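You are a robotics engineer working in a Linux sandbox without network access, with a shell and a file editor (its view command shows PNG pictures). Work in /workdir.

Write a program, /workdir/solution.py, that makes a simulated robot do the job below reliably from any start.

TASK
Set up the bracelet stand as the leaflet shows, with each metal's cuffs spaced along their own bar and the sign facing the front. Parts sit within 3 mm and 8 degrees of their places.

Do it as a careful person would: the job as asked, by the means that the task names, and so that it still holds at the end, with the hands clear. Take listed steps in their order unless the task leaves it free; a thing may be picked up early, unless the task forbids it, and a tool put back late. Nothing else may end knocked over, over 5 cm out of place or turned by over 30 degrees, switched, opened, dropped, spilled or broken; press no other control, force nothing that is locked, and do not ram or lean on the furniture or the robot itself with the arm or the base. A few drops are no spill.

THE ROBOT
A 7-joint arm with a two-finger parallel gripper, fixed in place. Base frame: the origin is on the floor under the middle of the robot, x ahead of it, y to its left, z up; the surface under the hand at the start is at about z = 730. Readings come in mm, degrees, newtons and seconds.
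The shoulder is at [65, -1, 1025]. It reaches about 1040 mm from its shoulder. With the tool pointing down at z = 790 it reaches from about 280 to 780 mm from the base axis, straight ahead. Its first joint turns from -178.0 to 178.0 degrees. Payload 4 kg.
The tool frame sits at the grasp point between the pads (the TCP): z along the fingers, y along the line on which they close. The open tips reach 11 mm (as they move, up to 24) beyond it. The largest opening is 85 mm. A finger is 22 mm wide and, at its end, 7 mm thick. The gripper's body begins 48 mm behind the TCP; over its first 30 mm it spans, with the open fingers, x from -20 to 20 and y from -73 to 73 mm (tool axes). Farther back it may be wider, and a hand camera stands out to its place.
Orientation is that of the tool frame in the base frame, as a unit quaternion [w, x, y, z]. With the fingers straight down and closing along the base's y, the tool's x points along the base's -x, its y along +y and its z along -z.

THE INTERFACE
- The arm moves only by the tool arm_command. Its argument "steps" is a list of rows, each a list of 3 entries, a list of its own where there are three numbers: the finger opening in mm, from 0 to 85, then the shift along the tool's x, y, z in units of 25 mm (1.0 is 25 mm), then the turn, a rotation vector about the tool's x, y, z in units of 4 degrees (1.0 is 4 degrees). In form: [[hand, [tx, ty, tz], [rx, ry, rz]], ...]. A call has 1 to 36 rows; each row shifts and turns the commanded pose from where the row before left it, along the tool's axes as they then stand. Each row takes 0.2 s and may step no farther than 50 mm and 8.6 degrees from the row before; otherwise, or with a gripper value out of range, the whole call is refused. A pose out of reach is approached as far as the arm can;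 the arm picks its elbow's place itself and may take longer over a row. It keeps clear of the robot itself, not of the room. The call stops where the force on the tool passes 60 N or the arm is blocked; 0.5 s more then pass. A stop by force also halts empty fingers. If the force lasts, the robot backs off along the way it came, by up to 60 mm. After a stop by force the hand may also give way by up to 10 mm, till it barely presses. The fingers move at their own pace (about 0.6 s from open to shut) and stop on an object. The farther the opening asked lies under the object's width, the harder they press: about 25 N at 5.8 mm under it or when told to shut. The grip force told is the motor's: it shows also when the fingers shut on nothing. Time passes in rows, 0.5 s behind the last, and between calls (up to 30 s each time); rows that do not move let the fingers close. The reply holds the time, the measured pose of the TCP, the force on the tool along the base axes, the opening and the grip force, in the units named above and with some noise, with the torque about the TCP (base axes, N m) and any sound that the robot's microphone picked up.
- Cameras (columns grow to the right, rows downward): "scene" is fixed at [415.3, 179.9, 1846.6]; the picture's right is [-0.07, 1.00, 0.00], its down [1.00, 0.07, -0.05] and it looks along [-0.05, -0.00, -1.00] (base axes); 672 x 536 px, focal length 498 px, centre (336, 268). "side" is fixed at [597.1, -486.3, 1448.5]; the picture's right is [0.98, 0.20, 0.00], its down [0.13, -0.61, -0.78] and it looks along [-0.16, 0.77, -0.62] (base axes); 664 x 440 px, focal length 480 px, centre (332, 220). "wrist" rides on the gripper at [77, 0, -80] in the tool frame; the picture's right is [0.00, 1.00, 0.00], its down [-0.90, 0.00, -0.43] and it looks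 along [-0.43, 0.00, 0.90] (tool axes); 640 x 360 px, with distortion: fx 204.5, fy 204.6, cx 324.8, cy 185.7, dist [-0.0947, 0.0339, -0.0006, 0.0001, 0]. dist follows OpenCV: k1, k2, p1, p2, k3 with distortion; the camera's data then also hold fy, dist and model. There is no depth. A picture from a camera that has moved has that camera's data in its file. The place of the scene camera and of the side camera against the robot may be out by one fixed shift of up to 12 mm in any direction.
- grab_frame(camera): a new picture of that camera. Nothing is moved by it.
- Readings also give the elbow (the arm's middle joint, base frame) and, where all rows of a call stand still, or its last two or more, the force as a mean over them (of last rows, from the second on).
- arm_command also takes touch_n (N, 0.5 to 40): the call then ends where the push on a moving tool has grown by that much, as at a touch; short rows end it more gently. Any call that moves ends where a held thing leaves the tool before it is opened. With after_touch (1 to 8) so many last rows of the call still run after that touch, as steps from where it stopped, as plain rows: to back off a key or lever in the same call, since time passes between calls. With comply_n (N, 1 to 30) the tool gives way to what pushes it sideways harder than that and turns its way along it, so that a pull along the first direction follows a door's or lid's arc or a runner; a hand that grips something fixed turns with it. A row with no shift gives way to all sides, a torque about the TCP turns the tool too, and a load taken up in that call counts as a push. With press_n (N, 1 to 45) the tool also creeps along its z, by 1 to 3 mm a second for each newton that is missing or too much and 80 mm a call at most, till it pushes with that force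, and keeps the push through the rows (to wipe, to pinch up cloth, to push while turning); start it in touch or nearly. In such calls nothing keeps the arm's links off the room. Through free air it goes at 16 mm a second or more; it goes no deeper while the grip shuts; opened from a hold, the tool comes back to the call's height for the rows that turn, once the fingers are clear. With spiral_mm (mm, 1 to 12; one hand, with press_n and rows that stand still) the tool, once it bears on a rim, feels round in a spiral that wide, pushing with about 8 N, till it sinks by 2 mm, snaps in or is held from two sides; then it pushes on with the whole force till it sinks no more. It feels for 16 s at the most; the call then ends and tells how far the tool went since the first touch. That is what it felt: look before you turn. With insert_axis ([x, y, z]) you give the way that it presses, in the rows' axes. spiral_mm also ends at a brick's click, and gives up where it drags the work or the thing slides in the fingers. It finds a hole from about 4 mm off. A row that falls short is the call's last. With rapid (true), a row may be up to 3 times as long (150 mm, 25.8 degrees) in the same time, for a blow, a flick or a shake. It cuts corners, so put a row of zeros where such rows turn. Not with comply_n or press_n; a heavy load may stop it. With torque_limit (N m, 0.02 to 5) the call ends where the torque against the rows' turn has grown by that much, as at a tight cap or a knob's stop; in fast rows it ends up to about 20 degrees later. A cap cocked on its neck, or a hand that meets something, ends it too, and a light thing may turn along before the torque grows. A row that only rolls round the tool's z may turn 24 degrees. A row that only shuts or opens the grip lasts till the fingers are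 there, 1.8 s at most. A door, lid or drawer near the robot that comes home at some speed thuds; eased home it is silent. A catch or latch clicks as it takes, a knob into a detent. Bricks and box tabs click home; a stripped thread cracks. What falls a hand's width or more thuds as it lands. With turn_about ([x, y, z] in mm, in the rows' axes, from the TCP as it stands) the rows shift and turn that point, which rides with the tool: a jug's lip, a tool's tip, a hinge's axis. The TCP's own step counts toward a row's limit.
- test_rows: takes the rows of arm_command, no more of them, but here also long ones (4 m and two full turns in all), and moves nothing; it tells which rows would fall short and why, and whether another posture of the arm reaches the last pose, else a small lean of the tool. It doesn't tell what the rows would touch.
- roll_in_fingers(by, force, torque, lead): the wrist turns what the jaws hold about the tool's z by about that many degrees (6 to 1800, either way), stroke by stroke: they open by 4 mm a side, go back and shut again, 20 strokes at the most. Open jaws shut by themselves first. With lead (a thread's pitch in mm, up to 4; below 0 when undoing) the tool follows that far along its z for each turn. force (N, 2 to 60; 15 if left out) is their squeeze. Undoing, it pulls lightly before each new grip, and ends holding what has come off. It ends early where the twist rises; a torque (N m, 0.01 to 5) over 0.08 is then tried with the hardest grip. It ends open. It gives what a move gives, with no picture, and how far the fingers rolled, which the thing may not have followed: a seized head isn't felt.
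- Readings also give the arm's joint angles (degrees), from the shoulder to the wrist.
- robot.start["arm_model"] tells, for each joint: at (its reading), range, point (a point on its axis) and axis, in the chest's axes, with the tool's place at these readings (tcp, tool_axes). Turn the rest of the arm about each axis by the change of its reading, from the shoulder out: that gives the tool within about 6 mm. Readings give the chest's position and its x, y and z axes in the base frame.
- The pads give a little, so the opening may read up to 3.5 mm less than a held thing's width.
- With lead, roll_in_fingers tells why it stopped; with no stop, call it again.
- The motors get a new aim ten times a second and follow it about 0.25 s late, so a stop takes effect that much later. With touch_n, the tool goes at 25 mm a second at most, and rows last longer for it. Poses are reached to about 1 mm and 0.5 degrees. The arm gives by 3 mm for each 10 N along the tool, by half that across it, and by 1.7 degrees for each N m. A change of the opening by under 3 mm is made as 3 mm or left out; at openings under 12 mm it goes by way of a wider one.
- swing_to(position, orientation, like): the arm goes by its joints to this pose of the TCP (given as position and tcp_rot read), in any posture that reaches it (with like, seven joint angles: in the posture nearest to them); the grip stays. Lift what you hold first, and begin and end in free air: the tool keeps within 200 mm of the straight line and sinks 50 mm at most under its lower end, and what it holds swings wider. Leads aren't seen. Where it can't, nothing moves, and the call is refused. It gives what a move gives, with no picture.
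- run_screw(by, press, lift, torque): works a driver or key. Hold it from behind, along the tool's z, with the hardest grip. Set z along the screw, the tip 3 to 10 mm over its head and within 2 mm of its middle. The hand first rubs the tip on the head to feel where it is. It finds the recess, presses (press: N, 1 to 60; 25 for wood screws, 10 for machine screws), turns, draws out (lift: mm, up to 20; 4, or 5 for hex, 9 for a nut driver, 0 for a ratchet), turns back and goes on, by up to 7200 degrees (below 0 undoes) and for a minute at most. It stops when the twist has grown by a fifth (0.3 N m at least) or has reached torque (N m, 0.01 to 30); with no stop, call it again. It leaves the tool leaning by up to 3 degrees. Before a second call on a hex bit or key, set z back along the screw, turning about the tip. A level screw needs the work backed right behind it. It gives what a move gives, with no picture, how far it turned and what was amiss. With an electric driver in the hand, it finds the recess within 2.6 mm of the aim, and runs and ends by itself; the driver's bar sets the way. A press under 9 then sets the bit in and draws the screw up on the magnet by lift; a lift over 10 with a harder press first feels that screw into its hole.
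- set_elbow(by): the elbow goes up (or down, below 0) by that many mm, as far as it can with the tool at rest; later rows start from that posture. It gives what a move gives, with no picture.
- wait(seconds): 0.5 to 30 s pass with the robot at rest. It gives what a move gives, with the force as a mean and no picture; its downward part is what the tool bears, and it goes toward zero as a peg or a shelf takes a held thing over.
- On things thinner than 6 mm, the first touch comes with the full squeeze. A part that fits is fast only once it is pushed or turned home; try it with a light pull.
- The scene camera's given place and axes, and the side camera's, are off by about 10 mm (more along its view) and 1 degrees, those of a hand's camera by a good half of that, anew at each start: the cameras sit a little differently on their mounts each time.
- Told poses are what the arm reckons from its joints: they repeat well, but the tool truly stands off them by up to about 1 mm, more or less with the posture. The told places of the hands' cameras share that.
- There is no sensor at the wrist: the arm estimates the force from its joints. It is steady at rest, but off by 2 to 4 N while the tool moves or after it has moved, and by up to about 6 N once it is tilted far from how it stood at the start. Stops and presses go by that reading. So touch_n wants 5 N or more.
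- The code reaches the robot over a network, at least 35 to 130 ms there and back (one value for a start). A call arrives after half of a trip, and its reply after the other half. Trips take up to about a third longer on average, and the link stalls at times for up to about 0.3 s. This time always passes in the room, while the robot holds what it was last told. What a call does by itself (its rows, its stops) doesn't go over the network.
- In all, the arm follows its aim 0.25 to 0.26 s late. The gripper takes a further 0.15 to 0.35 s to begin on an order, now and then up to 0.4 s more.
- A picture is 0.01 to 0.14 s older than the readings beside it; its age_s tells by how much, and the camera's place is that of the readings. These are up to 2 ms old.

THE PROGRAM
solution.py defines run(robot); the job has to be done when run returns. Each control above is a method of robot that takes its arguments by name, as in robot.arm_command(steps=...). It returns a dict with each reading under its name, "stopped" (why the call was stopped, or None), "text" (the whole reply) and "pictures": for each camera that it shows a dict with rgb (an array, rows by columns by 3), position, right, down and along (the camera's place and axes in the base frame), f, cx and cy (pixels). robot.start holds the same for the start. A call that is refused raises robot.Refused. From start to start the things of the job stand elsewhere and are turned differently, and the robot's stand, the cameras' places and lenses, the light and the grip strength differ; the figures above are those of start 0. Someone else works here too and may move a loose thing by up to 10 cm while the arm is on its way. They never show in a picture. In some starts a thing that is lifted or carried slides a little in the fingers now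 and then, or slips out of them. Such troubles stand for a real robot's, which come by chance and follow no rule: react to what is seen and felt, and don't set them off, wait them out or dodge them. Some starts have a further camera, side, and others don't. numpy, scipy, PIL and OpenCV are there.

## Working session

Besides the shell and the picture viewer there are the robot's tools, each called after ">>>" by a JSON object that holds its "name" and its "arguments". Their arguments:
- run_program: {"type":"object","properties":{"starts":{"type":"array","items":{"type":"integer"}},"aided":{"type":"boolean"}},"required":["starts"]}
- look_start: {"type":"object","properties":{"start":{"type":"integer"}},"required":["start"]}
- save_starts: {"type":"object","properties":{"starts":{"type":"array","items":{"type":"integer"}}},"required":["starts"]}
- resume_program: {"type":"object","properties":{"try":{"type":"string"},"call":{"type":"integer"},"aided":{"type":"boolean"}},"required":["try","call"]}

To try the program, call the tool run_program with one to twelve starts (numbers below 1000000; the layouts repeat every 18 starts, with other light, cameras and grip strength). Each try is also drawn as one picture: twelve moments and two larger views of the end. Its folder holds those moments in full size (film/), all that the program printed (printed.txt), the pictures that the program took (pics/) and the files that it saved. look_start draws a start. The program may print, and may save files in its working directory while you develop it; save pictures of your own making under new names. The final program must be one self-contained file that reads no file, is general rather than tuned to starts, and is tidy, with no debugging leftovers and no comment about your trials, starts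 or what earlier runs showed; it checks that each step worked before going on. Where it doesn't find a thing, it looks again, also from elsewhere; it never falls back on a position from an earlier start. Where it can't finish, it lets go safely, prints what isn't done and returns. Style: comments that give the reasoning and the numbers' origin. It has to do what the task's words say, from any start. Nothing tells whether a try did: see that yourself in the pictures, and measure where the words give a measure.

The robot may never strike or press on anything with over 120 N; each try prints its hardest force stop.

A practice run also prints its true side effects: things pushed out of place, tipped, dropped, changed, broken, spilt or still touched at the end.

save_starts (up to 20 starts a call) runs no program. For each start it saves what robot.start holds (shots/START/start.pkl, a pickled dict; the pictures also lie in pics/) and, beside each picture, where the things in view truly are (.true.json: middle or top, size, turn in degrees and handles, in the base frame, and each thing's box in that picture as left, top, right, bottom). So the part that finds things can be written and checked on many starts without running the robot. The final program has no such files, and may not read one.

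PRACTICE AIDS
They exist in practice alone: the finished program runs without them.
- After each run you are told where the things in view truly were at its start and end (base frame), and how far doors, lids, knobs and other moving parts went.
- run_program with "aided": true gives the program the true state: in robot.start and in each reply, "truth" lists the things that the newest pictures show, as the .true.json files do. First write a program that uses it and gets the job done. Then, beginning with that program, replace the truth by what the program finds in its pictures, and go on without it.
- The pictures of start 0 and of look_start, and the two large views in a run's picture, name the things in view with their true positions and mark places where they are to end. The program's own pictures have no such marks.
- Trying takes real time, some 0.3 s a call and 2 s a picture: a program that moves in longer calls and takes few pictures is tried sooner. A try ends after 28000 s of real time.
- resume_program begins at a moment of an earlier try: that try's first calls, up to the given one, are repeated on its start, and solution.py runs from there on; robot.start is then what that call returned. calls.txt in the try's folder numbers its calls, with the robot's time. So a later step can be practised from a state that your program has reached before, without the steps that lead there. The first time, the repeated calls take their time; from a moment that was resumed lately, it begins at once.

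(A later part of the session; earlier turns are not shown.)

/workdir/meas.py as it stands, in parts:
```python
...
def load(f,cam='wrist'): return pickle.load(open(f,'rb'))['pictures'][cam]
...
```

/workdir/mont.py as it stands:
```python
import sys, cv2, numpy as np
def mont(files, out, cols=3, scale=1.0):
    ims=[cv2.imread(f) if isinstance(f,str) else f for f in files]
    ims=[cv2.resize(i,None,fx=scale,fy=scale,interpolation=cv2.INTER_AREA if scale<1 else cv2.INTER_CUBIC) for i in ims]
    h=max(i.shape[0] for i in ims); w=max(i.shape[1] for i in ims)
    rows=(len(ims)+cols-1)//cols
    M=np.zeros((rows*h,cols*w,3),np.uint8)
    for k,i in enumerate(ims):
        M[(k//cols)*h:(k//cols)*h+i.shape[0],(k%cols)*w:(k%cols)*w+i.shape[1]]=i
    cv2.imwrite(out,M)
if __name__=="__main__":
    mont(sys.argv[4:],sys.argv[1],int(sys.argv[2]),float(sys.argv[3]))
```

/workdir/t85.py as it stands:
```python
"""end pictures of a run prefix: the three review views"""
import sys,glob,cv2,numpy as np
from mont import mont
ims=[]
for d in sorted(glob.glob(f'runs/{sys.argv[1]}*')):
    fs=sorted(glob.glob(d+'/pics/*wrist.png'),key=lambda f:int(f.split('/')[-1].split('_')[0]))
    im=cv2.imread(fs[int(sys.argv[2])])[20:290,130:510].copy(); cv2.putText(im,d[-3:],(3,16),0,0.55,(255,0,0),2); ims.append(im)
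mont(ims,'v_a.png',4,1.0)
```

>>> {"name": "run_program", "arguments": {"starts": [208,209,210,211,212,213,214,215,216,217,223,224]}}

```text
start 208: the program ran to its end; ended at 1597 s after 826 calls; force stops 0; side effects: none; picture: runs/064_start208/film.png
truly, at the start (base frame, mm): stepped side middle [491.0, 284.0, 811.0], turned -90.0 degrees; stepped side middle [491.0, 236.0, 811.0], turned -90.0 degrees; velvet bar middle [481.0, 184.0, 751.0], turned 0.0 degrees; velvet bar middle [481.0, 129.0, 751.0], turned 0.0 degrees; velvet bar middle [481.0, 74.0, 751.0], turned 0.0 degrees; copper cuff middle [451.0, -428.0, 776.0], turned -90.0 degrees; copper cuff middle [351.0, -380.0, 776.0], turned -90.0 degrees; copper cuff middle [551.0, -476.0, 776.0], turned -90.0 degrees; brass cuff middle [351.0, -476.0, 776.0], turned -90.0 degrees; brass cuff middle [451.0, -380.0, 776.0], turned -90.0 degrees; brass cuff middle [551.0, -428.0, 776.0], turned -90.0 degrees; aluminium cuff middle [551.0, -380.0, 776.0], turned -90.0 degrees; aluminium cuff middle [451.0, -476.0, 776.0], turned -90.0 degrees; aluminium cuff middle [351.0, -428.0, 776.0], turned -90.0 degrees; shop sign middle [319.0, 144.0, 760.0], turned -90.0 degrees; ring post middle [629.0, -291.0, 767.0], turned -18.0 degrees
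truly, at the end (base frame, mm): stepped side middle [420.0, 7.0, 816.0], turned -90.0 degrees; stepped side middle [420.0, -193.0, 816.0], turned -90.0 degrees; velvet bar middle [482.0, -94.0, 878.0], turned -90.0 degrees; velvet bar middle [420.0, -92.0, 848.0], turned -90.0 degrees; velvet bar middle [358.0, -92.0, 818.0], turned -90.0 degrees; copper cuff middle [358.0, -93.0, 805.0], turned -90.0 degrees; copper cuff middle [358.0, -38.0, 805.0], turned -90.0 degrees; copper cuff middle [358.0, -148.0, 805.0], turned -89.0 degrees; brass cuff middle [420.0, -38.0, 835.0], turned -89.0 degrees; brass cuff middle [420.0, -93.0, 835.0], turned -90.0 degrees; brass cuff middle [420.0, -148.0, 835.0], turned -88.0 degrees; aluminium cuff middle [483.0, -148.0, 865.0], turned -89.0 degrees; aluminium cuff middle [482.0, -92.0, 865.0], turned -88.0 degrees; aluminium cuff middle [482.0, -38.0, 865.0], turned -90.0 degrees; shop sign middle [317.0, -94.0, 765.0], turned -90.0 degrees; ring post middle [381.0, -253.0, 782.0], turned 90.0 degrees
Trouble: the bar slipped out of the fingers.
Trouble: the bar slipped out of the fingers.
The stand is set up.

start 209: the program ran to its end; ended at 1161 s after 602 calls; force stops 0; side effects: none; picture: runs/064_start209/film.png
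truly, at the start (base frame, mm): stepped side middle [441.0, 184.0, 811.0], turned -90.0 degrees; stepped side middle [441.0, 136.0, 811.0], turned -90.0 degrees; velvet bar middle [431.0, 84.0, 751.0], turned 0.0 degrees; velvet bar middle [431.0, 29.0, 751.0], turned 0.0 degrees; velvet bar middle [431.0, -26.0, 751.0], turned 0.0 degrees; copper cuff middle [401.0, -528.0, 776.0], turned -90.0 degrees; copper cuff middle [301.0, -480.0, 776.0], turned -90.0 degrees; copper cuff middle [501.0, -576.0, 776.0], turned -90.0 degrees; brass cuff middle [301.0, -576.0, 776.0], turned -90.0 degrees; brass cuff middle [401.0, -480.0, 776.0], turned -90.0 degrees; brass cuff middle [501.0, -528.0, 776.0], turned -90.0 degrees; aluminium cuff middle [501.0, -480.0, 776.0], turned -90.0 degrees; aluminium cuff middle [401.0, -576.0, 776.0], turned -90.0 degrees; aluminium cuff middle [301.0, -528.0, 776.0], turned -90.0 degrees; shop sign middle [269.0, 44.0, 760.0], turned -90.0 degrees; ring post middle [589.0, 3.0, 767.0], turned 102.0 degrees
truly, at the end (base frame, mm): stepped side middle [371.0, -93.0, 816.0], turned -90.0 degrees; stepped side middle [371.0, -293.0, 816.0], turned -90.0 degrees; velvet bar middle [433.0, -193.0, 878.0], turned -90.0 degrees; velvet bar middle [371.0, -192.0, 848.0], turned -90.0 degrees; velvet bar middle [309.0, -193.0, 818.0], turned -90.0 degrees; copper cuff middle [309.0, -193.0, 805.0], turned -90.0 degrees; copper cuff middle [309.0, -138.0, 805.0], turned -90.0 degrees; copper cuff middle [309.0, -248.0, 805.0], turned -89.0 degrees; brass cuff middle [371.0, -138.0, 835.0], turned -90.0 degrees; brass cuff middle [371.0, -193.0, 835.0], turned -90.0 degrees; brass cuff middle [371.0, -248.0, 835.0], turned -90.0 degrees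; aluminium cuff middle [433.0, -249.0, 865.0], turned -90.0 degrees; aluminium cuff middle [433.0, -193.0, 865.0], turned -90.0 degrees; aluminium cuff middle [433.0, -138.0, 865.0], turned -89.0 degrees; shop sign middle [267.0, -192.0, 765.0], turned -90.0 degrees; ring post middle [331.0, -353.0, 782.0], turned -90.0 degrees
The stand is set up.

start 210: the program ran to its end; ended at 1205 s after 655 calls; force stops 0; side effects: none; picture: runs/064_start210/film.png
truly, at the start (base frame, mm): stepped side middle [441.0, 284.0, 811.0], turned -90.0 degrees; stepped side middle [441.0, 236.0, 811.0], turned -90.0 degrees; velvet bar middle [431.0, 184.0, 751.0], turned 0.0 degrees; velvet bar middle [431.0, 129.0, 751.0], turned 0.0 degrees; velvet bar middle [431.0, 74.0, 751.0], turned 0.0 degrees; copper cuff middle [401.0, -428.0, 776.0], turned -90.0 degrees; copper cuff middle [301.0, -380.0, 776.0], turned -90.0 degrees; copper cuff middle [501.0, -476.0, 776.0], turned -90.0 degrees; brass cuff middle [301.0, -476.0, 776.0], turned -90.0 degrees; brass cuff middle [401.0, -380.0, 776.0], turned -90.0 degrees; brass cuff middle [501.0, -428.0, 776.0], turned -90.0 degrees; aluminium cuff middle [501.0, -380.0, 776.0], turned -90.0 degrees; aluminium cuff middle [401.0, -476.0, 776.0], turned -90.0 degrees; aluminium cuff middle [301.0, -428.0, 776.0], turned -90.0 degrees; shop sign middle [269.0, 144.0, 760.0], turned -90.0 degrees; ring post middle [546.0, -40.0, 776.0], turned -157.0 degrees
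truly, at the end (base frame, mm): stepped side middle [371.0, 7.0, 816.0], turned -90.0 degrees; stepped side middle [370.0, -193.0, 816.0], turned -90.0 degrees; velvet bar middle [433.0, -92.0, 878.0], turned -90.0 degrees; velvet bar middle [371.0, -93.0, 848.0], turned -90.0 degrees; velvet bar middle [309.0, -93.0, 818.0], turned -90.0 degrees; copper cuff middle [308.0, -93.0, 805.0], turned -90.0 degrees; copper cuff middle [308.0, -39.0, 805.0], turned -90.0 degrees; copper cuff middle [308.0, -148.0, 805.0], turned -90.0 degrees; brass cuff middle [371.0, -38.0, 835.0], turned -90.0 degrees; brass cuff middle [370.0, -93.0, 835.0], turned -89.0 degrees; brass cuff middle [370.0, -148.0, 835.0], turned -90.0 degrees; aluminium cuff middle [432.0, -148.0, 865.0], turned -90.0 degrees; aluminium cuff middle [432.0, -93.0, 865.0], turned -90.0 degrees; aluminium cuff middle [432.0, -37.0, 865.0], turned -90.0 degrees; shop sign middle [267.0, -93.0, 765.0], turned -90.0 degrees; ring post middle [331.0, -253.0, 782.0], turned -180.0 degrees
The stand is set up.

start 211: the program ran to its end; ended at 1135 s after 602 calls; force stops 0; side effects: none; picture: runs/064_start211/film.png
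truly, at the start (base frame, mm): stepped side middle [491.0, 384.0, 811.0], turned -90.0 degrees; stepped side middle [491.0, 336.0, 811.0], turned -90.0 degrees; velvet bar middle [481.0, 284.0, 751.0], turned 0.0 degrees; velvet bar middle [481.0, 229.0, 751.0], turned 0.0 degrees; velvet bar middle [481.0, 174.0, 751.0], turned 0.0 degrees; copper cuff middle [451.0, -328.0, 776.0], turned -90.0 degrees; copper cuff middle [351.0, -280.0, 776.0], turned -90.0 degrees; copper cuff middle [551.0, -376.0, 776.0], turned -90.0 degrees; brass cuff middle [351.0, -376.0, 776.0], turned -90.0 degrees; brass cuff middle [451.0, -280.0, 776.0], turned -90.0 degrees; brass cuff middle [551.0, -328.0, 776.0], turned -90.0 degrees; aluminium cuff middle [551.0, -280.0, 776.0], turned -90.0 degrees; aluminium cuff middle [451.0, -376.0, 776.0], turned -90.0 degrees; aluminium cuff middle [351.0, -328.0, 776.0], turned -90.0 degrees; shop sign middle [319.0, 244.0, 760.0], turned -90.0 degrees; ring post middle [585.0, -73.0, 776.0], turned 81.0 degrees
truly, at the end (base frame, mm): stepped side middle [421.0, 107.0, 816.0], turned -90.0 degrees; stepped side middle [421.0, -93.0, 816.0], turned -90.0 degrees; velvet bar middle [483.0, 7.0, 878.0], turned -90.0 degrees; velvet bar middle [421.0, 6.0, 848.0], turned 90.0 degrees; velvet bar middle [359.0, 6.0, 818.0], turned 90.0 degrees; copper cuff middle [359.0, 6.0, 805.0], turned -90.0 degrees; copper cuff middle [358.0, 61.0, 805.0], turned -90.0 degrees; copper cuff middle [359.0, -48.0, 805.0], turned -89.0 degrees; brass cuff middle [421.0, 61.0, 835.0], turned -90.0 degrees; brass cuff middle [421.0, 7.0, 835.0], turned -90.0 degrees; brass cuff middle [421.0, -48.0, 835.0], turned -90.0 degrees; aluminium cuff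 middle [483.0, -48.0, 865.0], turned -90.0 degrees; aluminium cuff middle [483.0, 7.0, 865.0], turned -90.0 degrees; aluminium cuff middle [482.0, 62.0, 865.0], turned -90.0 degrees; shop sign middle [317.0, 7.0, 765.0], turned -90.0 degrees; ring post middle [381.0, -153.0, 782.0], turned 0.0 degrees
The stand is set up.

start 212: the program ran to its end; ended at 1151 s after 630 calls; force stops 0; side effects: none; picture: runs/064_start212/film.png
truly, at the start (base frame, mm): stepped side middle [111.0, 654.0, 811.0], turned -45.0 degrees; stepped side middle [145.0, 620.0, 811.0], turned -45.0 degrees; velvet bar middle [175.0, 576.0, 751.0], turned 45.0 degrees; velvet bar middle [214.0, 537.0, 751.0], turned 45.0 degrees; velvet bar middle [252.0, 499.0, 751.0], turned 45.0 degrees; copper cuff middle [586.0, 122.0, 776.0], turned -45.0 degrees; copper cuff middle [482.0, 86.0, 776.0], turned -45.0 degrees; copper cuff middle [691.0, 159.0, 776.0], turned -45.0 degrees; brass cuff middle [549.0, 18.0, 776.0], turned -45.0 degrees; brass cuff middle [552.0, 156.0, 776.0], turned -45.0 degrees; brass cuff middle [657.0, 193.0, 776.0], turned -45.0 degrees; aluminium cuff middle [623.0, 227.0, 776.0], turned -45.0 degrees; aluminium cuff middle [620.0, 88.0, 776.0], turned -45.0 degrees; aluminium cuff middle [515.0, 52.0, 776.0], turned -45.0 degrees; shop sign middle [88.0, 433.0, 760.0], turned -45.0 degrees; ring post middle [641.0, 345.0, 767.0], turned 140.0 degrees
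truly, at the end (base frame, mm): stepped side middle [257.0, 409.0, 816.0], turned -45.0 degrees; stepped side middle [399.0, 267.0, 816.0], turned -45.0 degrees; velvet bar middle [373.0, 381.0, 878.0], turned 135.0 degrees; velvet bar middle [328.0, 338.0, 848.0], turned 135.0 degrees; velvet bar middle [285.0, 294.0, 818.0], turned 135.0 degrees; copper cuff middle [284.0, 294.0, 805.0], turned -45.0 degrees; copper cuff middle [245.0, 333.0, 805.0], turned -45.0 degrees; copper cuff middle [323.0, 255.0, 805.0], turned -45.0 degrees; brass cuff middle [289.0, 377.0, 835.0], turned -45.0 degrees; brass cuff middle [328.0, 338.0, 835.0], turned -45.0 degrees; brass cuff middle [367.0, 299.0, 835.0], turned -45.0 degrees; aluminium cuff middle [411.0, 343.0, 865.0], turned -45.0 degrees; aluminium cuff middle [373.0, 381.0, 865.0], turned -45.0 degrees; aluminium cuff middle [332.0, 421.0, 865.0], turned -45.0 degrees; shop sign middle [254.0, 265.0, 765.0], turned -45.0 degrees; ring post middle [413.0, 196.0, 782.0], turned 135.0 degrees
The stand is set up.

start 213: the program ran to its end; ended at 1611 s after 841 calls; force stops 0; side effects: none; picture: runs/064_start213/film.png
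truly, at the start (base frame, mm): stepped side middle [441.0, 284.0, 811.0], turned -90.0 degrees; stepped side middle [441.0, 236.0, 811.0], turned -90.0 degrees; velvet bar middle [431.0, 184.0, 751.0], turned 0.0 degrees; velvet bar middle [431.0, 129.0, 751.0], turned 0.0 degrees; velvet bar middle [431.0, 74.0, 751.0], turned 0.0 degrees; copper cuff middle [401.0, -428.0, 776.0], turned -90.0 degrees; copper cuff middle [301.0, -380.0, 776.0], turned -90.0 degrees; copper cuff middle [501.0, -476.0, 776.0], turned -90.0 degrees; brass cuff middle [301.0, -476.0, 776.0], turned -90.0 degrees; brass cuff middle [401.0, -380.0, 776.0], turned -90.0 degrees; brass cuff middle [501.0, -428.0, 776.0], turned -90.0 degrees; aluminium cuff middle [501.0, -380.0, 776.0], turned -90.0 degrees; aluminium cuff middle [401.0, -476.0, 776.0], turned -90.0 degrees; aluminium cuff middle [301.0, -428.0, 776.0], turned -90.0 degrees; shop sign middle [269.0, 144.0, 760.0], turned -90.0 degrees; ring post middle [572.0, -155.0, 767.0], turned -123.0 degrees
truly, at the end (base frame, mm): stepped side middle [371.0, 7.0, 816.0], turned -90.0 degrees; stepped side middle [370.0, -193.0, 816.0], turned -90.0 degrees; velvet bar middle [433.0, -93.0, 878.0], turned -90.0 degrees; velvet bar middle [371.0, -93.0, 848.0], turned -90.0 degrees; velvet bar middle [308.0, -92.0, 818.0], turned -90.0 degrees; copper cuff middle [308.0, -92.0, 805.0], turned -89.0 degrees; copper cuff middle [309.0, -38.0, 805.0], turned -90.0 degrees; copper cuff middle [308.0, -149.0, 805.0], turned -90.0 degrees; brass cuff middle [371.0, -37.0, 835.0], turned -89.0 degrees; brass cuff middle [371.0, -93.0, 835.0], turned -90.0 degrees; brass cuff middle [370.0, -148.0, 835.0], turned -90.0 degrees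; aluminium cuff middle [433.0, -148.0, 865.0], turned -90.0 degrees; aluminium cuff middle [432.0, -93.0, 865.0], turned -90.0 degrees; aluminium cuff middle [432.0, -39.0, 865.0], turned -90.0 degrees; shop sign middle [267.0, -93.0, 765.0], turned -90.0 degrees; ring post middle [331.0, -253.0, 782.0], turned -180.0 degrees
Trouble: the post slipped out of the fingers.
The stand is set up.

start 214: the program ran to its end; ended at 1128 s after 623 calls; force stops 0; side effects: none; picture: runs/064_start214/film.png
truly, at the start (base frame, mm): stepped side middle [491.0, 284.0, 811.0], turned -90.0 degrees; stepped side middle [491.0, 236.0, 811.0], turned -90.0 degrees; velvet bar middle [481.0, 184.0, 751.0], turned 0.0 degrees; velvet bar middle [481.0, 129.0, 751.0], turned 0.0 degrees; velvet bar middle [481.0, 74.0, 751.0], turned 0.0 degrees; copper cuff middle [451.0, -428.0, 776.0], turned -90.0 degrees; copper cuff middle [351.0, -380.0, 776.0], turned -90.0 degrees; copper cuff middle [551.0, -476.0, 776.0], turned -90.0 degrees; brass cuff middle [351.0, -476.0, 776.0], turned -90.0 degrees; brass cuff middle [451.0, -380.0, 776.0], turned -90.0 degrees; brass cuff middle [551.0, -428.0, 776.0], turned -90.0 degrees; aluminium cuff middle [551.0, -380.0, 776.0], turned -90.0 degrees; aluminium cuff middle [451.0, -476.0, 776.0], turned -90.0 degrees; aluminium cuff middle [351.0, -428.0, 776.0], turned -90.0 degrees; shop sign middle [319.0, 144.0, 760.0], turned -90.0 degrees; ring post middle [270.0, -212.0, 767.0], turned -133.0 degrees
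truly, at the end (base frame, mm): stepped side middle [421.0, 7.0, 816.0], turned -90.0 degrees; stepped side middle [421.0, -193.0, 816.0], turned -90.0 degrees; velvet bar middle [483.0, -93.0, 878.0], turned -90.0 degrees; velvet bar middle [421.0, -92.0, 848.0], turned -90.0 degrees; velvet bar middle [359.0, -93.0, 818.0], turned -90.0 degrees; copper cuff middle [359.0, -93.0, 805.0], turned -90.0 degrees; copper cuff middle [360.0, -38.0, 805.0], turned -90.0 degrees; copper cuff middle [359.0, -148.0, 805.0], turned -91.0 degrees; brass cuff middle [421.0, -38.0, 835.0], turned -89.0 degrees; brass cuff middle [421.0, -92.0, 835.0], turned -90.0 degrees; brass cuff middle [421.0, -148.0, 835.0], turned -90.0 degrees; aluminium cuff middle [483.0, -148.0, 865.0], turned -90.0 degrees; aluminium cuff middle [483.0, -92.0, 865.0], turned -89.0 degrees; aluminium cuff middle [483.0, -38.0, 865.0], turned -90.0 degrees; shop sign middle [317.0, -93.0, 765.0], turned -90.0 degrees; ring post middle [381.0, -253.0, 782.0], turned 179.0 degrees
Trouble: the bar is not where it was.
The stand is set up.

start 215: the program ran to its end; ended at 1675 s after 833 calls; force stops 0; side effects: none; picture: runs/064_start215/film.png
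truly, at the start (base frame, mm): stepped side middle [491.0, 284.0, 811.0], turned -90.0 degrees; stepped side middle [491.0, 236.0, 811.0], turned -90.0 degrees; velvet bar middle [481.0, 184.0, 751.0], turned 0.0 degrees; velvet bar middle [481.0, 129.0, 751.0], turned 0.0 degrees; velvet bar middle [481.0, 74.0, 751.0], turned 0.0 degrees; copper cuff middle [451.0, -428.0, 776.0], turned -90.0 degrees; copper cuff middle [351.0, -380.0, 776.0], turned -90.0 degrees; copper cuff middle [551.0, -476.0, 776.0], turned -90.0 degrees; brass cuff middle [351.0, -476.0, 776.0], turned -90.0 degrees; brass cuff middle [451.0, -380.0, 776.0], turned -90.0 degrees; brass cuff middle [551.0, -428.0, 776.0], turned -90.0 degrees; aluminium cuff middle [551.0, -380.0, 776.0], turned -90.0 degrees; aluminium cuff middle [451.0, -476.0, 776.0], turned -90.0 degrees; aluminium cuff middle [351.0, -428.0, 776.0], turned -90.0 degrees; shop sign middle [319.0, 144.0, 760.0], turned -90.0 degrees; ring post middle [563.0, -249.0, 776.0], turned -131.0 degrees
truly, at the end (base frame, mm): stepped side middle [421.0, 7.0, 816.0], turned -90.0 degrees; stepped side middle [421.0, -193.0, 816.0], turned -90.0 degrees; velvet bar middle [483.0, -93.0, 878.0], turned -90.0 degrees; velvet bar middle [421.0, -93.0, 848.0], turned 90.0 degrees; velvet bar middle [359.0, -93.0, 818.0], turned 90.0 degrees; copper cuff middle [359.0, -94.0, 805.0], turned -90.0 degrees; copper cuff middle [360.0, -38.0, 805.0], turned -90.0 degrees; copper cuff middle [359.0, -147.0, 805.0], turned -89.0 degrees; brass cuff middle [421.0, -38.0, 835.0], turned -90.0 degrees; brass cuff middle [421.0, -93.0, 835.0], turned -90.0 degrees; brass cuff middle [421.0, -148.0, 835.0], turned -90.0 degrees;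 aluminium cuff middle [484.0, -149.0, 865.0], turned -90.0 degrees; aluminium cuff middle [484.0, -93.0, 865.0], turned -90.0 degrees; aluminium cuff middle [484.0, -38.0, 865.0], turned -90.0 degrees; shop sign middle [317.0, -93.0, 765.0], turned -90.0 degrees; ring post middle [381.0, -253.0, 782.0], turned -90.0 degrees
Trouble: the bar is not where it was.
Trouble: the bar slipped out of the fingers.
Trouble: the brass cuff slipped out of the fingers.
The stand is set up.

start 216: the program ran to its end; ended at 1121 s after 630 calls; force stops 0; side effects: none; picture: runs/064_start216/film.png
truly, at the start (base frame, mm): stepped side middle [182.0, 583.0, 811.0], turned -45.0 degrees; stepped side middle [216.0, 549.0, 811.0], turned -45.0 degrees; velvet bar middle [245.0, 506.0, 751.0], turned 45.0 degrees; velvet bar middle [284.0, 467.0, 751.0], turned 45.0 degrees; velvet bar middle [323.0, 428.0, 751.0], turned 45.0 degrees; copper cuff middle [657.0, 52.0, 776.0], turned -45.0 degrees; copper cuff middle [552.0, 15.0, 776.0], turned -45.0 degrees; copper cuff middle [762.0, 88.0, 776.0], turned -45.0 degrees; brass cuff middle [620.0, -53.0, 776.0], turned -45.0 degrees; brass cuff middle [623.0, 86.0, 776.0], turned -45.0 degrees; brass cuff middle [728.0, 122.0, 776.0], turned -45.0 degrees; aluminium cuff middle [694.0, 156.0, 776.0], turned -45.0 degrees; aluminium cuff middle [691.0, 18.0, 776.0], turned -45.0 degrees; aluminium cuff middle [586.0, -19.0, 776.0], turned -45.0 degrees; shop sign middle [159.0, 363.0, 760.0], turned -45.0 degrees; ring post middle [684.0, 219.0, 776.0], turned 79.0 degrees
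truly, at the end (base frame, mm): stepped side middle [328.0, 338.0, 816.0], turned -45.0 degrees; stepped side middle [469.0, 196.0, 816.0], turned -45.0 degrees; velvet bar middle [442.0, 312.0, 878.0], turned -45.0 degrees; velvet bar middle [398.0, 267.0, 848.0], turned -45.0 degrees; velvet bar middle [355.0, 223.0, 818.0], turned -45.0 degrees; copper cuff middle [355.0, 223.0, 805.0], turned -45.0 degrees; copper cuff middle [316.0, 262.0, 805.0], turned -45.0 degrees; copper cuff middle [393.0, 184.0, 805.0], turned -45.0 degrees; brass cuff middle [359.0, 305.0, 835.0], turned -45.0 degrees; brass cuff middle [399.0, 266.0, 835.0], turned -45.0 degrees; brass cuff middle [437.0, 228.0, 835.0], turned -45.0 degrees; aluminium cuff middle [482.0, 272.0, 865.0], turned -45.0 degrees; aluminium cuff middle [443.0, 311.0, 865.0], turned -44.0 degrees; aluminium cuff middle [403.0, 350.0, 865.0], turned -45.0 degrees; shop sign middle [326.0, 193.0, 765.0], turned -45.0 degrees; ring post middle [483.0, 126.0, 782.0], turned -45.0 degrees
The stand is set up.

start 217: the program ran to its end; ended at 1124 s after 600 calls; force stops 0; side effects: none; picture: runs/064_start217/film.png
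truly, at the start (base frame, mm): stepped side middle [252.0, 583.0, 811.0], turned -45.0 degrees; stepped side middle [286.0, 549.0, 811.0], turned -45.0 degrees; velvet bar middle [316.0, 506.0, 751.0], turned 45.0 degrees; velvet bar middle [355.0, 467.0, 751.0], turned 45.0 degrees; velvet bar middle [394.0, 428.0, 751.0], turned 45.0 degrees; copper cuff middle [728.0, 52.0, 776.0], turned -45.0 degrees; copper cuff middle [623.0, 15.0, 776.0], turned -45.0 degrees; copper cuff middle [832.0, 88.0, 776.0], turned -45.0 degrees; brass cuff middle [691.0, -53.0, 776.0], turned -45.0 degrees; brass cuff middle [694.0, 86.0, 776.0], turned -45.0 degrees; brass cuff middle [798.0, 122.0, 776.0], turned -45.0 degrees; aluminium cuff middle [764.0, 156.0, 776.0], turned -45.0 degrees; aluminium cuff middle [762.0, 18.0, 776.0], turned -45.0 degrees; aluminium cuff middle [657.0, -19.0, 776.0], turned -45.0 degrees; shop sign middle [230.0, 363.0, 760.0], turned -45.0 degrees; ring post middle [375.0, 148.0, 767.0], turned -104.0 degrees
truly, at the end (base frame, mm): stepped side middle [399.0, 338.0, 816.0], turned -45.0 degrees; stepped side middle [540.0, 196.0, 816.0], turned -45.0 degrees; velvet bar middle [514.0, 311.0, 878.0], turned -45.0 degrees; velvet bar middle [470.0, 268.0, 848.0], turned -45.0 degrees; velvet bar middle [426.0, 224.0, 818.0], turned -45.0 degrees; copper cuff middle [426.0, 223.0, 805.0], turned -45.0 degrees; copper cuff middle [387.0, 263.0, 805.0], turned -44.0 degrees; copper cuff middle [465.0, 185.0, 805.0], turned -45.0 degrees; brass cuff middle [431.0, 306.0, 835.0], turned -45.0 degrees; brass cuff middle [470.0, 268.0, 835.0], turned -45.0 degrees; brass cuff middle [509.0, 228.0, 835.0], turned -44.0 degrees; aluminium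 cuff middle [553.0, 271.0, 865.0], turned -45.0 degrees; aluminium cuff middle [514.0, 311.0, 865.0], turned -45.0 degrees; aluminium cuff middle [476.0, 349.0, 865.0], turned -45.0 degrees; shop sign middle [396.0, 194.0, 765.0], turned -45.0 degrees; ring post middle [555.0, 126.0, 782.0], turned 135.0 degrees
The stand is set up.

start 223: the program ran to its end; ended at 1439 s after 788 calls; force stops 0; side effects: none; picture: runs/064_start223/film.png
truly, at the start (base frame, mm): stepped side middle [491.0, 334.0, 811.0], turned -90.0 degrees; stepped side middle [491.0, 286.0, 811.0], turned -90.0 degrees; velvet bar middle [481.0, 234.0, 751.0], turned 0.0 degrees; velvet bar middle [481.0, 179.0, 751.0], turned 0.0 degrees; velvet bar middle [481.0, 124.0, 751.0], turned 0.0 degrees; copper cuff middle [451.0, -378.0, 776.0], turned -90.0 degrees; copper cuff middle [351.0, -330.0, 776.0], turned -90.0 degrees; copper cuff middle [551.0, -426.0, 776.0], turned -90.0 degrees; brass cuff middle [351.0, -426.0, 776.0], turned -90.0 degrees; brass cuff middle [451.0, -330.0, 776.0], turned -90.0 degrees; brass cuff middle [551.0, -378.0, 776.0], turned -90.0 degrees; aluminium cuff middle [551.0, -330.0, 776.0], turned -90.0 degrees; aluminium cuff middle [451.0, -426.0, 776.0], turned -90.0 degrees; aluminium cuff middle [351.0, -378.0, 776.0], turned -90.0 degrees; shop sign middle [319.0, 194.0, 760.0], turned -90.0 degrees; ring post middle [643.0, 92.0, 767.0], turned -41.0 degrees
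truly, at the end (base frame, mm): stepped side middle [420.0, 57.0, 816.0], turned -90.0 degrees; stepped side middle [420.0, -143.0, 816.0], turned -90.0 degrees; velvet bar middle [482.0, -44.0, 878.0], turned -90.0 degrees; velvet bar middle [420.0, -43.0, 848.0], turned -90.0 degrees; velvet bar middle [358.0, -42.0, 818.0], turned -90.0 degrees; copper cuff middle [358.0, -43.0, 805.0], turned -90.0 degrees; copper cuff middle [358.0, 12.0, 805.0], turned -89.0 degrees; copper cuff middle [358.0, -99.0, 805.0], turned -90.0 degrees; brass cuff middle [420.0, 11.0, 835.0], turned -90.0 degrees; brass cuff middle [420.0, -43.0, 835.0], turned -89.0 degrees; brass cuff middle [420.0, -98.0, 835.0], turned -90.0 degrees; aluminium cuff middle [482.0, -98.0, 865.0], turned -89.0 degrees; aluminium cuff middle [482.0, -43.0, 865.0], turned -90.0 degrees; aluminium cuff middle [482.0, 11.0, 865.0], turned -90.0 degrees; shop sign middle [317.0, -43.0, 765.0], turned -90.0 degrees; ring post middle [381.0, -203.0, 782.0], turned 0.0 degrees
The stand is set up.

start 224: the program ran to its end; ended at 1302 s after 699 calls; force stops 0; side effects: none; picture: runs/064_start224/film.png
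truly, at the start (base frame, mm): stepped side middle [252.0, 513.0, 811.0], turned -45.0 degrees; stepped side middle [286.0, 479.0, 811.0], turned -45.0 degrees; velvet bar middle [316.0, 435.0, 751.0], turned 45.0 degrees; velvet bar middle [355.0, 396.0, 751.0], turned 45.0 degrees; velvet bar middle [394.0, 357.0, 751.0], turned 45.0 degrees; copper cuff middle [728.0, -19.0, 776.0], turned -45.0 degrees; copper cuff middle [623.0, -56.0, 776.0], turned -45.0 degrees; copper cuff middle [832.0, 18.0, 776.0], turned -45.0 degrees; brass cuff middle [691.0, -124.0, 776.0], turned -45.0 degrees; brass cuff middle [694.0, 15.0, 776.0], turned -45.0 degrees; brass cuff middle [798.0, 52.0, 776.0], turned -45.0 degrees; aluminium cuff middle [764.0, 86.0, 776.0], turned -45.0 degrees; aluminium cuff middle [762.0, -53.0, 776.0], turned -45.0 degrees; aluminium cuff middle [657.0, -90.0, 776.0], turned -45.0 degrees; shop sign middle [230.0, 292.0, 760.0], turned -45.0 degrees; ring post middle [631.0, 3.0, 776.0], turned 48.0 degrees
truly, at the end (base frame, mm): stepped side middle [399.0, 267.0, 816.0], turned -45.0 degrees; stepped side middle [541.0, 126.0, 816.0], turned -45.0 degrees; velvet bar middle [514.0, 240.0, 878.0], turned -45.0 degrees; velvet bar middle [470.0, 196.0, 848.0], turned -45.0 degrees; velvet bar middle [426.0, 153.0, 818.0], turned -45.0 degrees; copper cuff middle [426.0, 153.0, 805.0], turned -44.0 degrees; copper cuff middle [387.0, 192.0, 805.0], turned -44.0 degrees; copper cuff middle [465.0, 114.0, 805.0], turned -44.0 degrees; brass cuff middle [431.0, 235.0, 835.0], turned -45.0 degrees; brass cuff middle [470.0, 197.0, 835.0], turned -44.0 degrees; brass cuff middle [509.0, 157.0, 835.0], turned -44.0 degrees; aluminium cuff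 middle [552.0, 201.0, 865.0], turned -45.0 degrees; aluminium cuff middle [514.0, 240.0, 865.0], turned -44.0 degrees; aluminium cuff middle [475.0, 279.0, 865.0], turned -45.0 degrees; shop sign middle [397.0, 123.0, 765.0], turned -45.0 degrees; ring post middle [555.0, 55.0, 782.0], turned -45.0 degrees
Trouble: the brass cuff has shifted in the fingers.
The stand is set up.
```

```bash
cd /workdir && cat > t114.py <<'E'
import sys,glob,cv2
from mont import mont
ims=[]
for d in sorted(glob.glob(f'runs/{sys.argv[1]}_start*')):
    fs=sorted(glob.glob(d+'/pics/*wrist.png'),key=lambda f:int(f.split('/')[-1].split('_')[0]))
    im=cv2.imread(fs[int(sys.argv[2])])[:260]; cv2.putText(im,d[-3:],(590,250),0,0.6,(255,0,0),2); ims.append(im)
mont(ims,sys.argv[3],3,0.9)
E
python3 t114.py 064 -4 v_b.png
cat > t115.py <<'E'
"""the least steep late view of the post that no side hides"""
import sys,glob,json,cv2,numpy as np
from mont import mont
ends={208:(381,-253,-90),209:(331,-353,-90),210:(331,-253,-90),211:(381,-153,-90),212:(413,196,-45),213:(331,-253,-90),214:(381,-253,-90),215:(381,-253,-90),216:(483,126,-45),217:(555,126,-45),223:(381,-203,-90),224:(555,55,-45)}
ims=[]
for d in sorted(glob.glob('runs/064*')):
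    n=int(d[-3:]); P=np.array([*ends[n][:2],770.]); a=np.radians(ends[n][2]); U=np.array([np.cos(a),np.sin(a),0]); V=np.cross([0,0,1],U)
    fs=sorted(glob.glob(d+'/pics/*wrist.png'),key=lambda f:int(f.split('/')[-1].split('_')[0]))
    best=None
    for k,f in enumerate(fs[::-1][:14]):
        c=json.load(open(f[:-3]+'json')); q=P-np.array(c['position'])
        x,y,z=q@c['right'],q@c['down'],q@c['along']
        if z<20 or -q@U<-140: continue
        r2=(x*x+y*y)/z/z; s=1+c['dist'][0]*r2+c['dist'][1]*r2*r2
        u,v=c['cx']+c['f']*x/z*s,c['cy']+c['f']*y/z*s
        el=np.degrees(np.arcsin(-q[2]/np.linalg.norm(q)))
        if 10<u<630 and 8<v<350 and np.linalg.norm(q)<270 and (best is None or el<best[0]): best=(el,k,f,u,v)
    r,k,f,u,v=best; print(n,k,round(r))
    im=cv2.getRectSubPix(cv2.imread(f),(110,84),(u,v)); im=cv2.resize(im,None,fx=3,fy=3,interpolation=cv2.INTER_CUBIC)
    cv2.putText(im,f'{n} -{k+1}',(3,16),0,0.55,(255,0,0),2); ims.append(im)
mont(ims,'v_a.png',4,1.0)
E
python3 t115.py
```

```text
208 13 65
209 13 65
210 13 49
211 3 53
212 3 40
213 6 64
214 6 65
215 13 35
216 3 48
217 3 35
223 6 64
224 3 34
```

View /workdir/v_b.png

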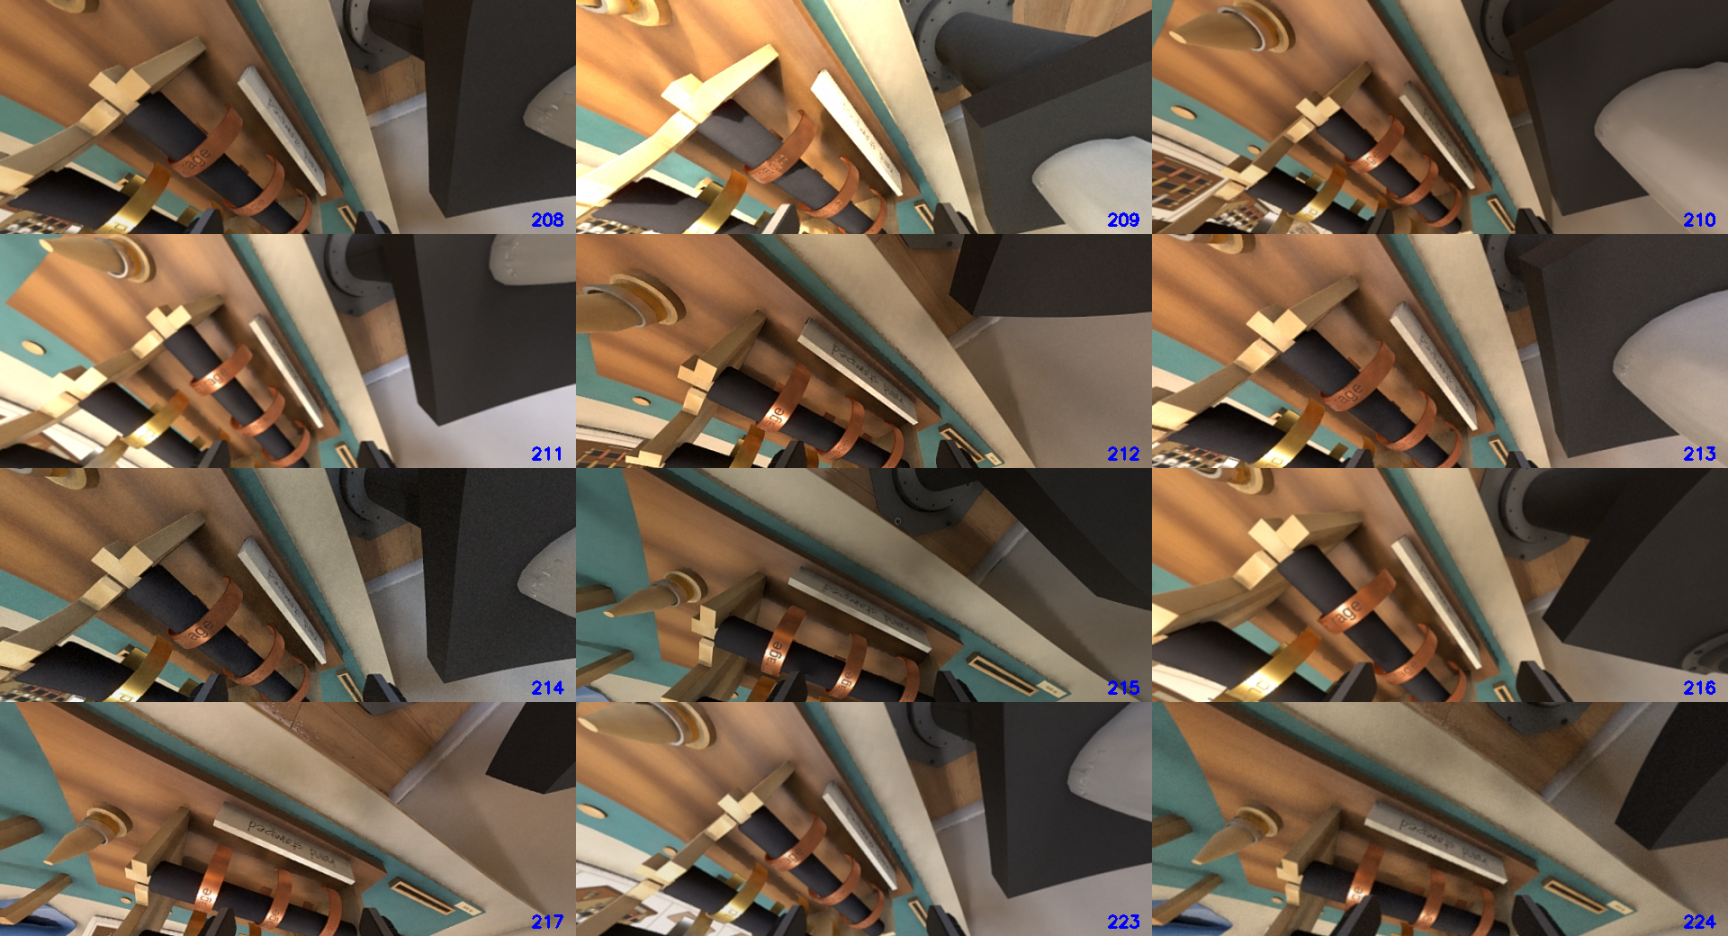

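View /workdir/v_a.png

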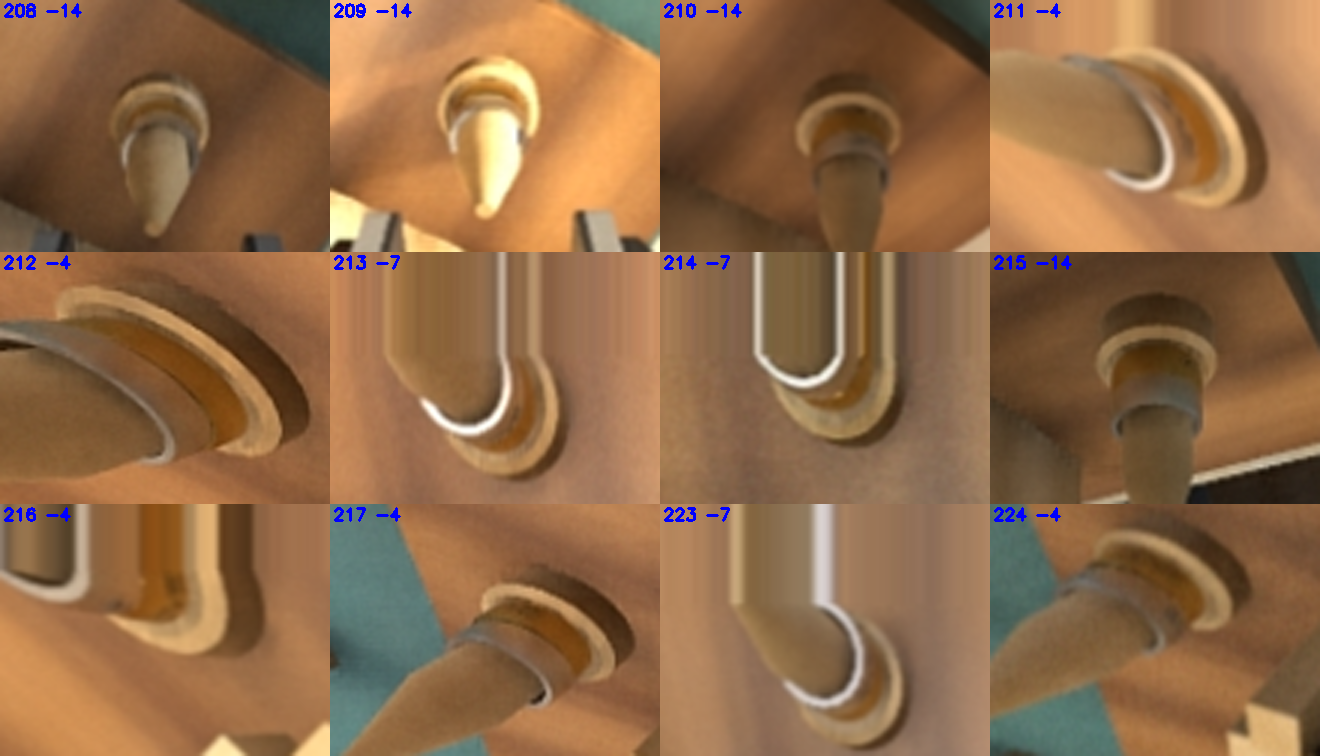

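```bash
cd /workdir && python3 t85.py 064 -1; cmp solution.py runs/064_start224/solution.py && echo "same file as run 064"; grep -n "^import\|^from\|open(\|pickle\|truth" solution.py; grep -n -i "trial\|earlier run\|start [0-9]\|debug\|todo" solution.py; sed -n 1,20p solution.py
```

```text
same file as run 064
12:import collections
13:import functools
14:import itertools
16:import cv2
17:import numpy as np
18:from scipy.spatial.transform import Rotation
"""Sets up the bracelet stand in the order of its leaflet.

Everything is planned in the stand's frame, which goes with the mat: the origin lies on top of the
base board as that comes in the kit, midway between its two long slots; u runs to the right (to the
cuff racks), v to the back (to the leaflet), z up. Lengths are in mm, angles in degrees, poses are
4 x 4 matrices.

The sizes of the kit were measured by triangulation in hand-camera pictures; the places of the
parts on the finished stand are read off the leaflet. Where the kit lies, how the hand camera sits
on its mount and where each part is are found anew, by fitting these shapes to edges in pictures.
"""
import collections
import functools
import itertools

import cv2
import numpy as np
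from scipy.spatial.transform import Rotation
```

View /workdir/v_a.png

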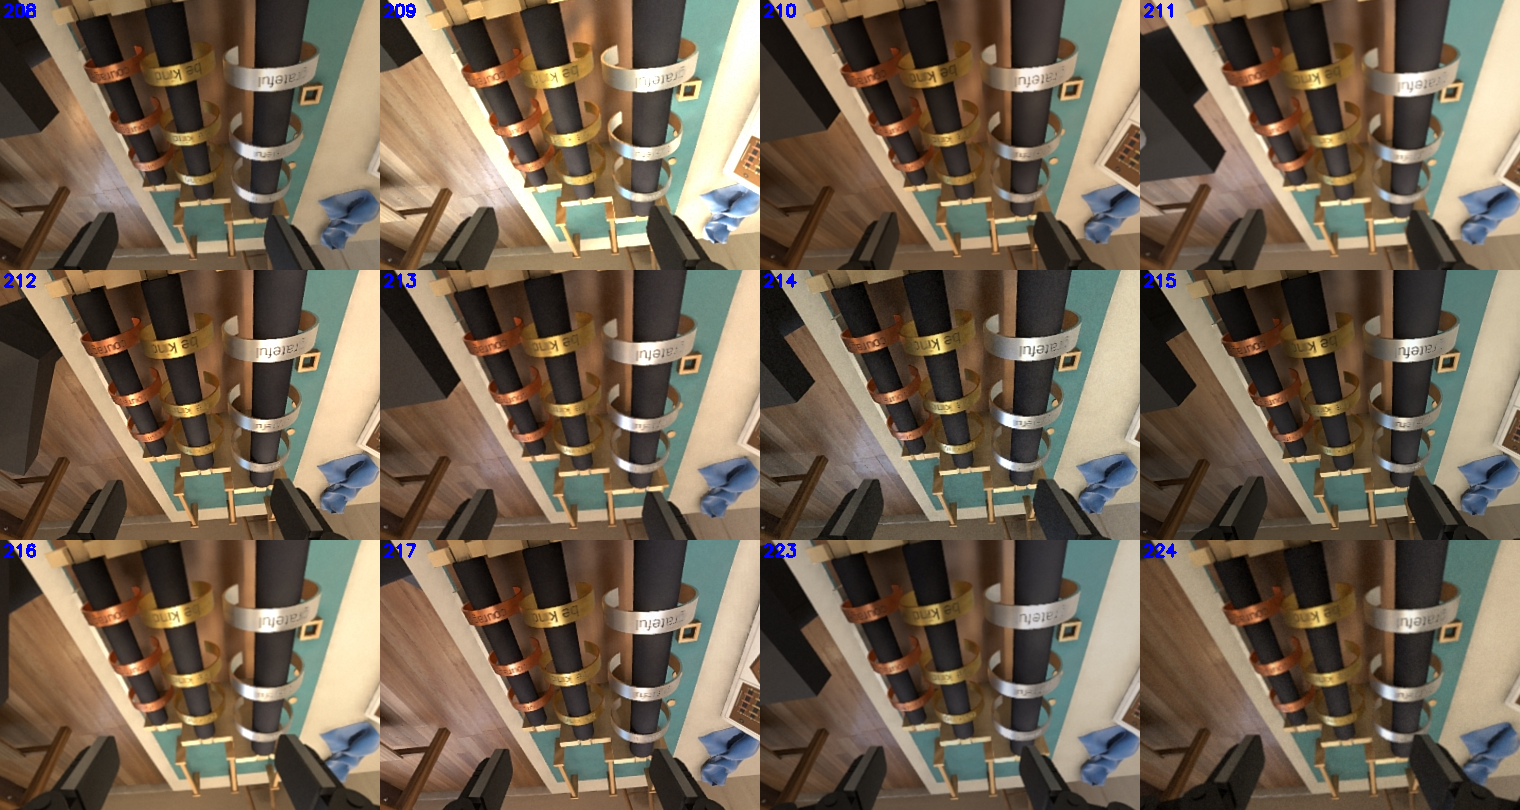

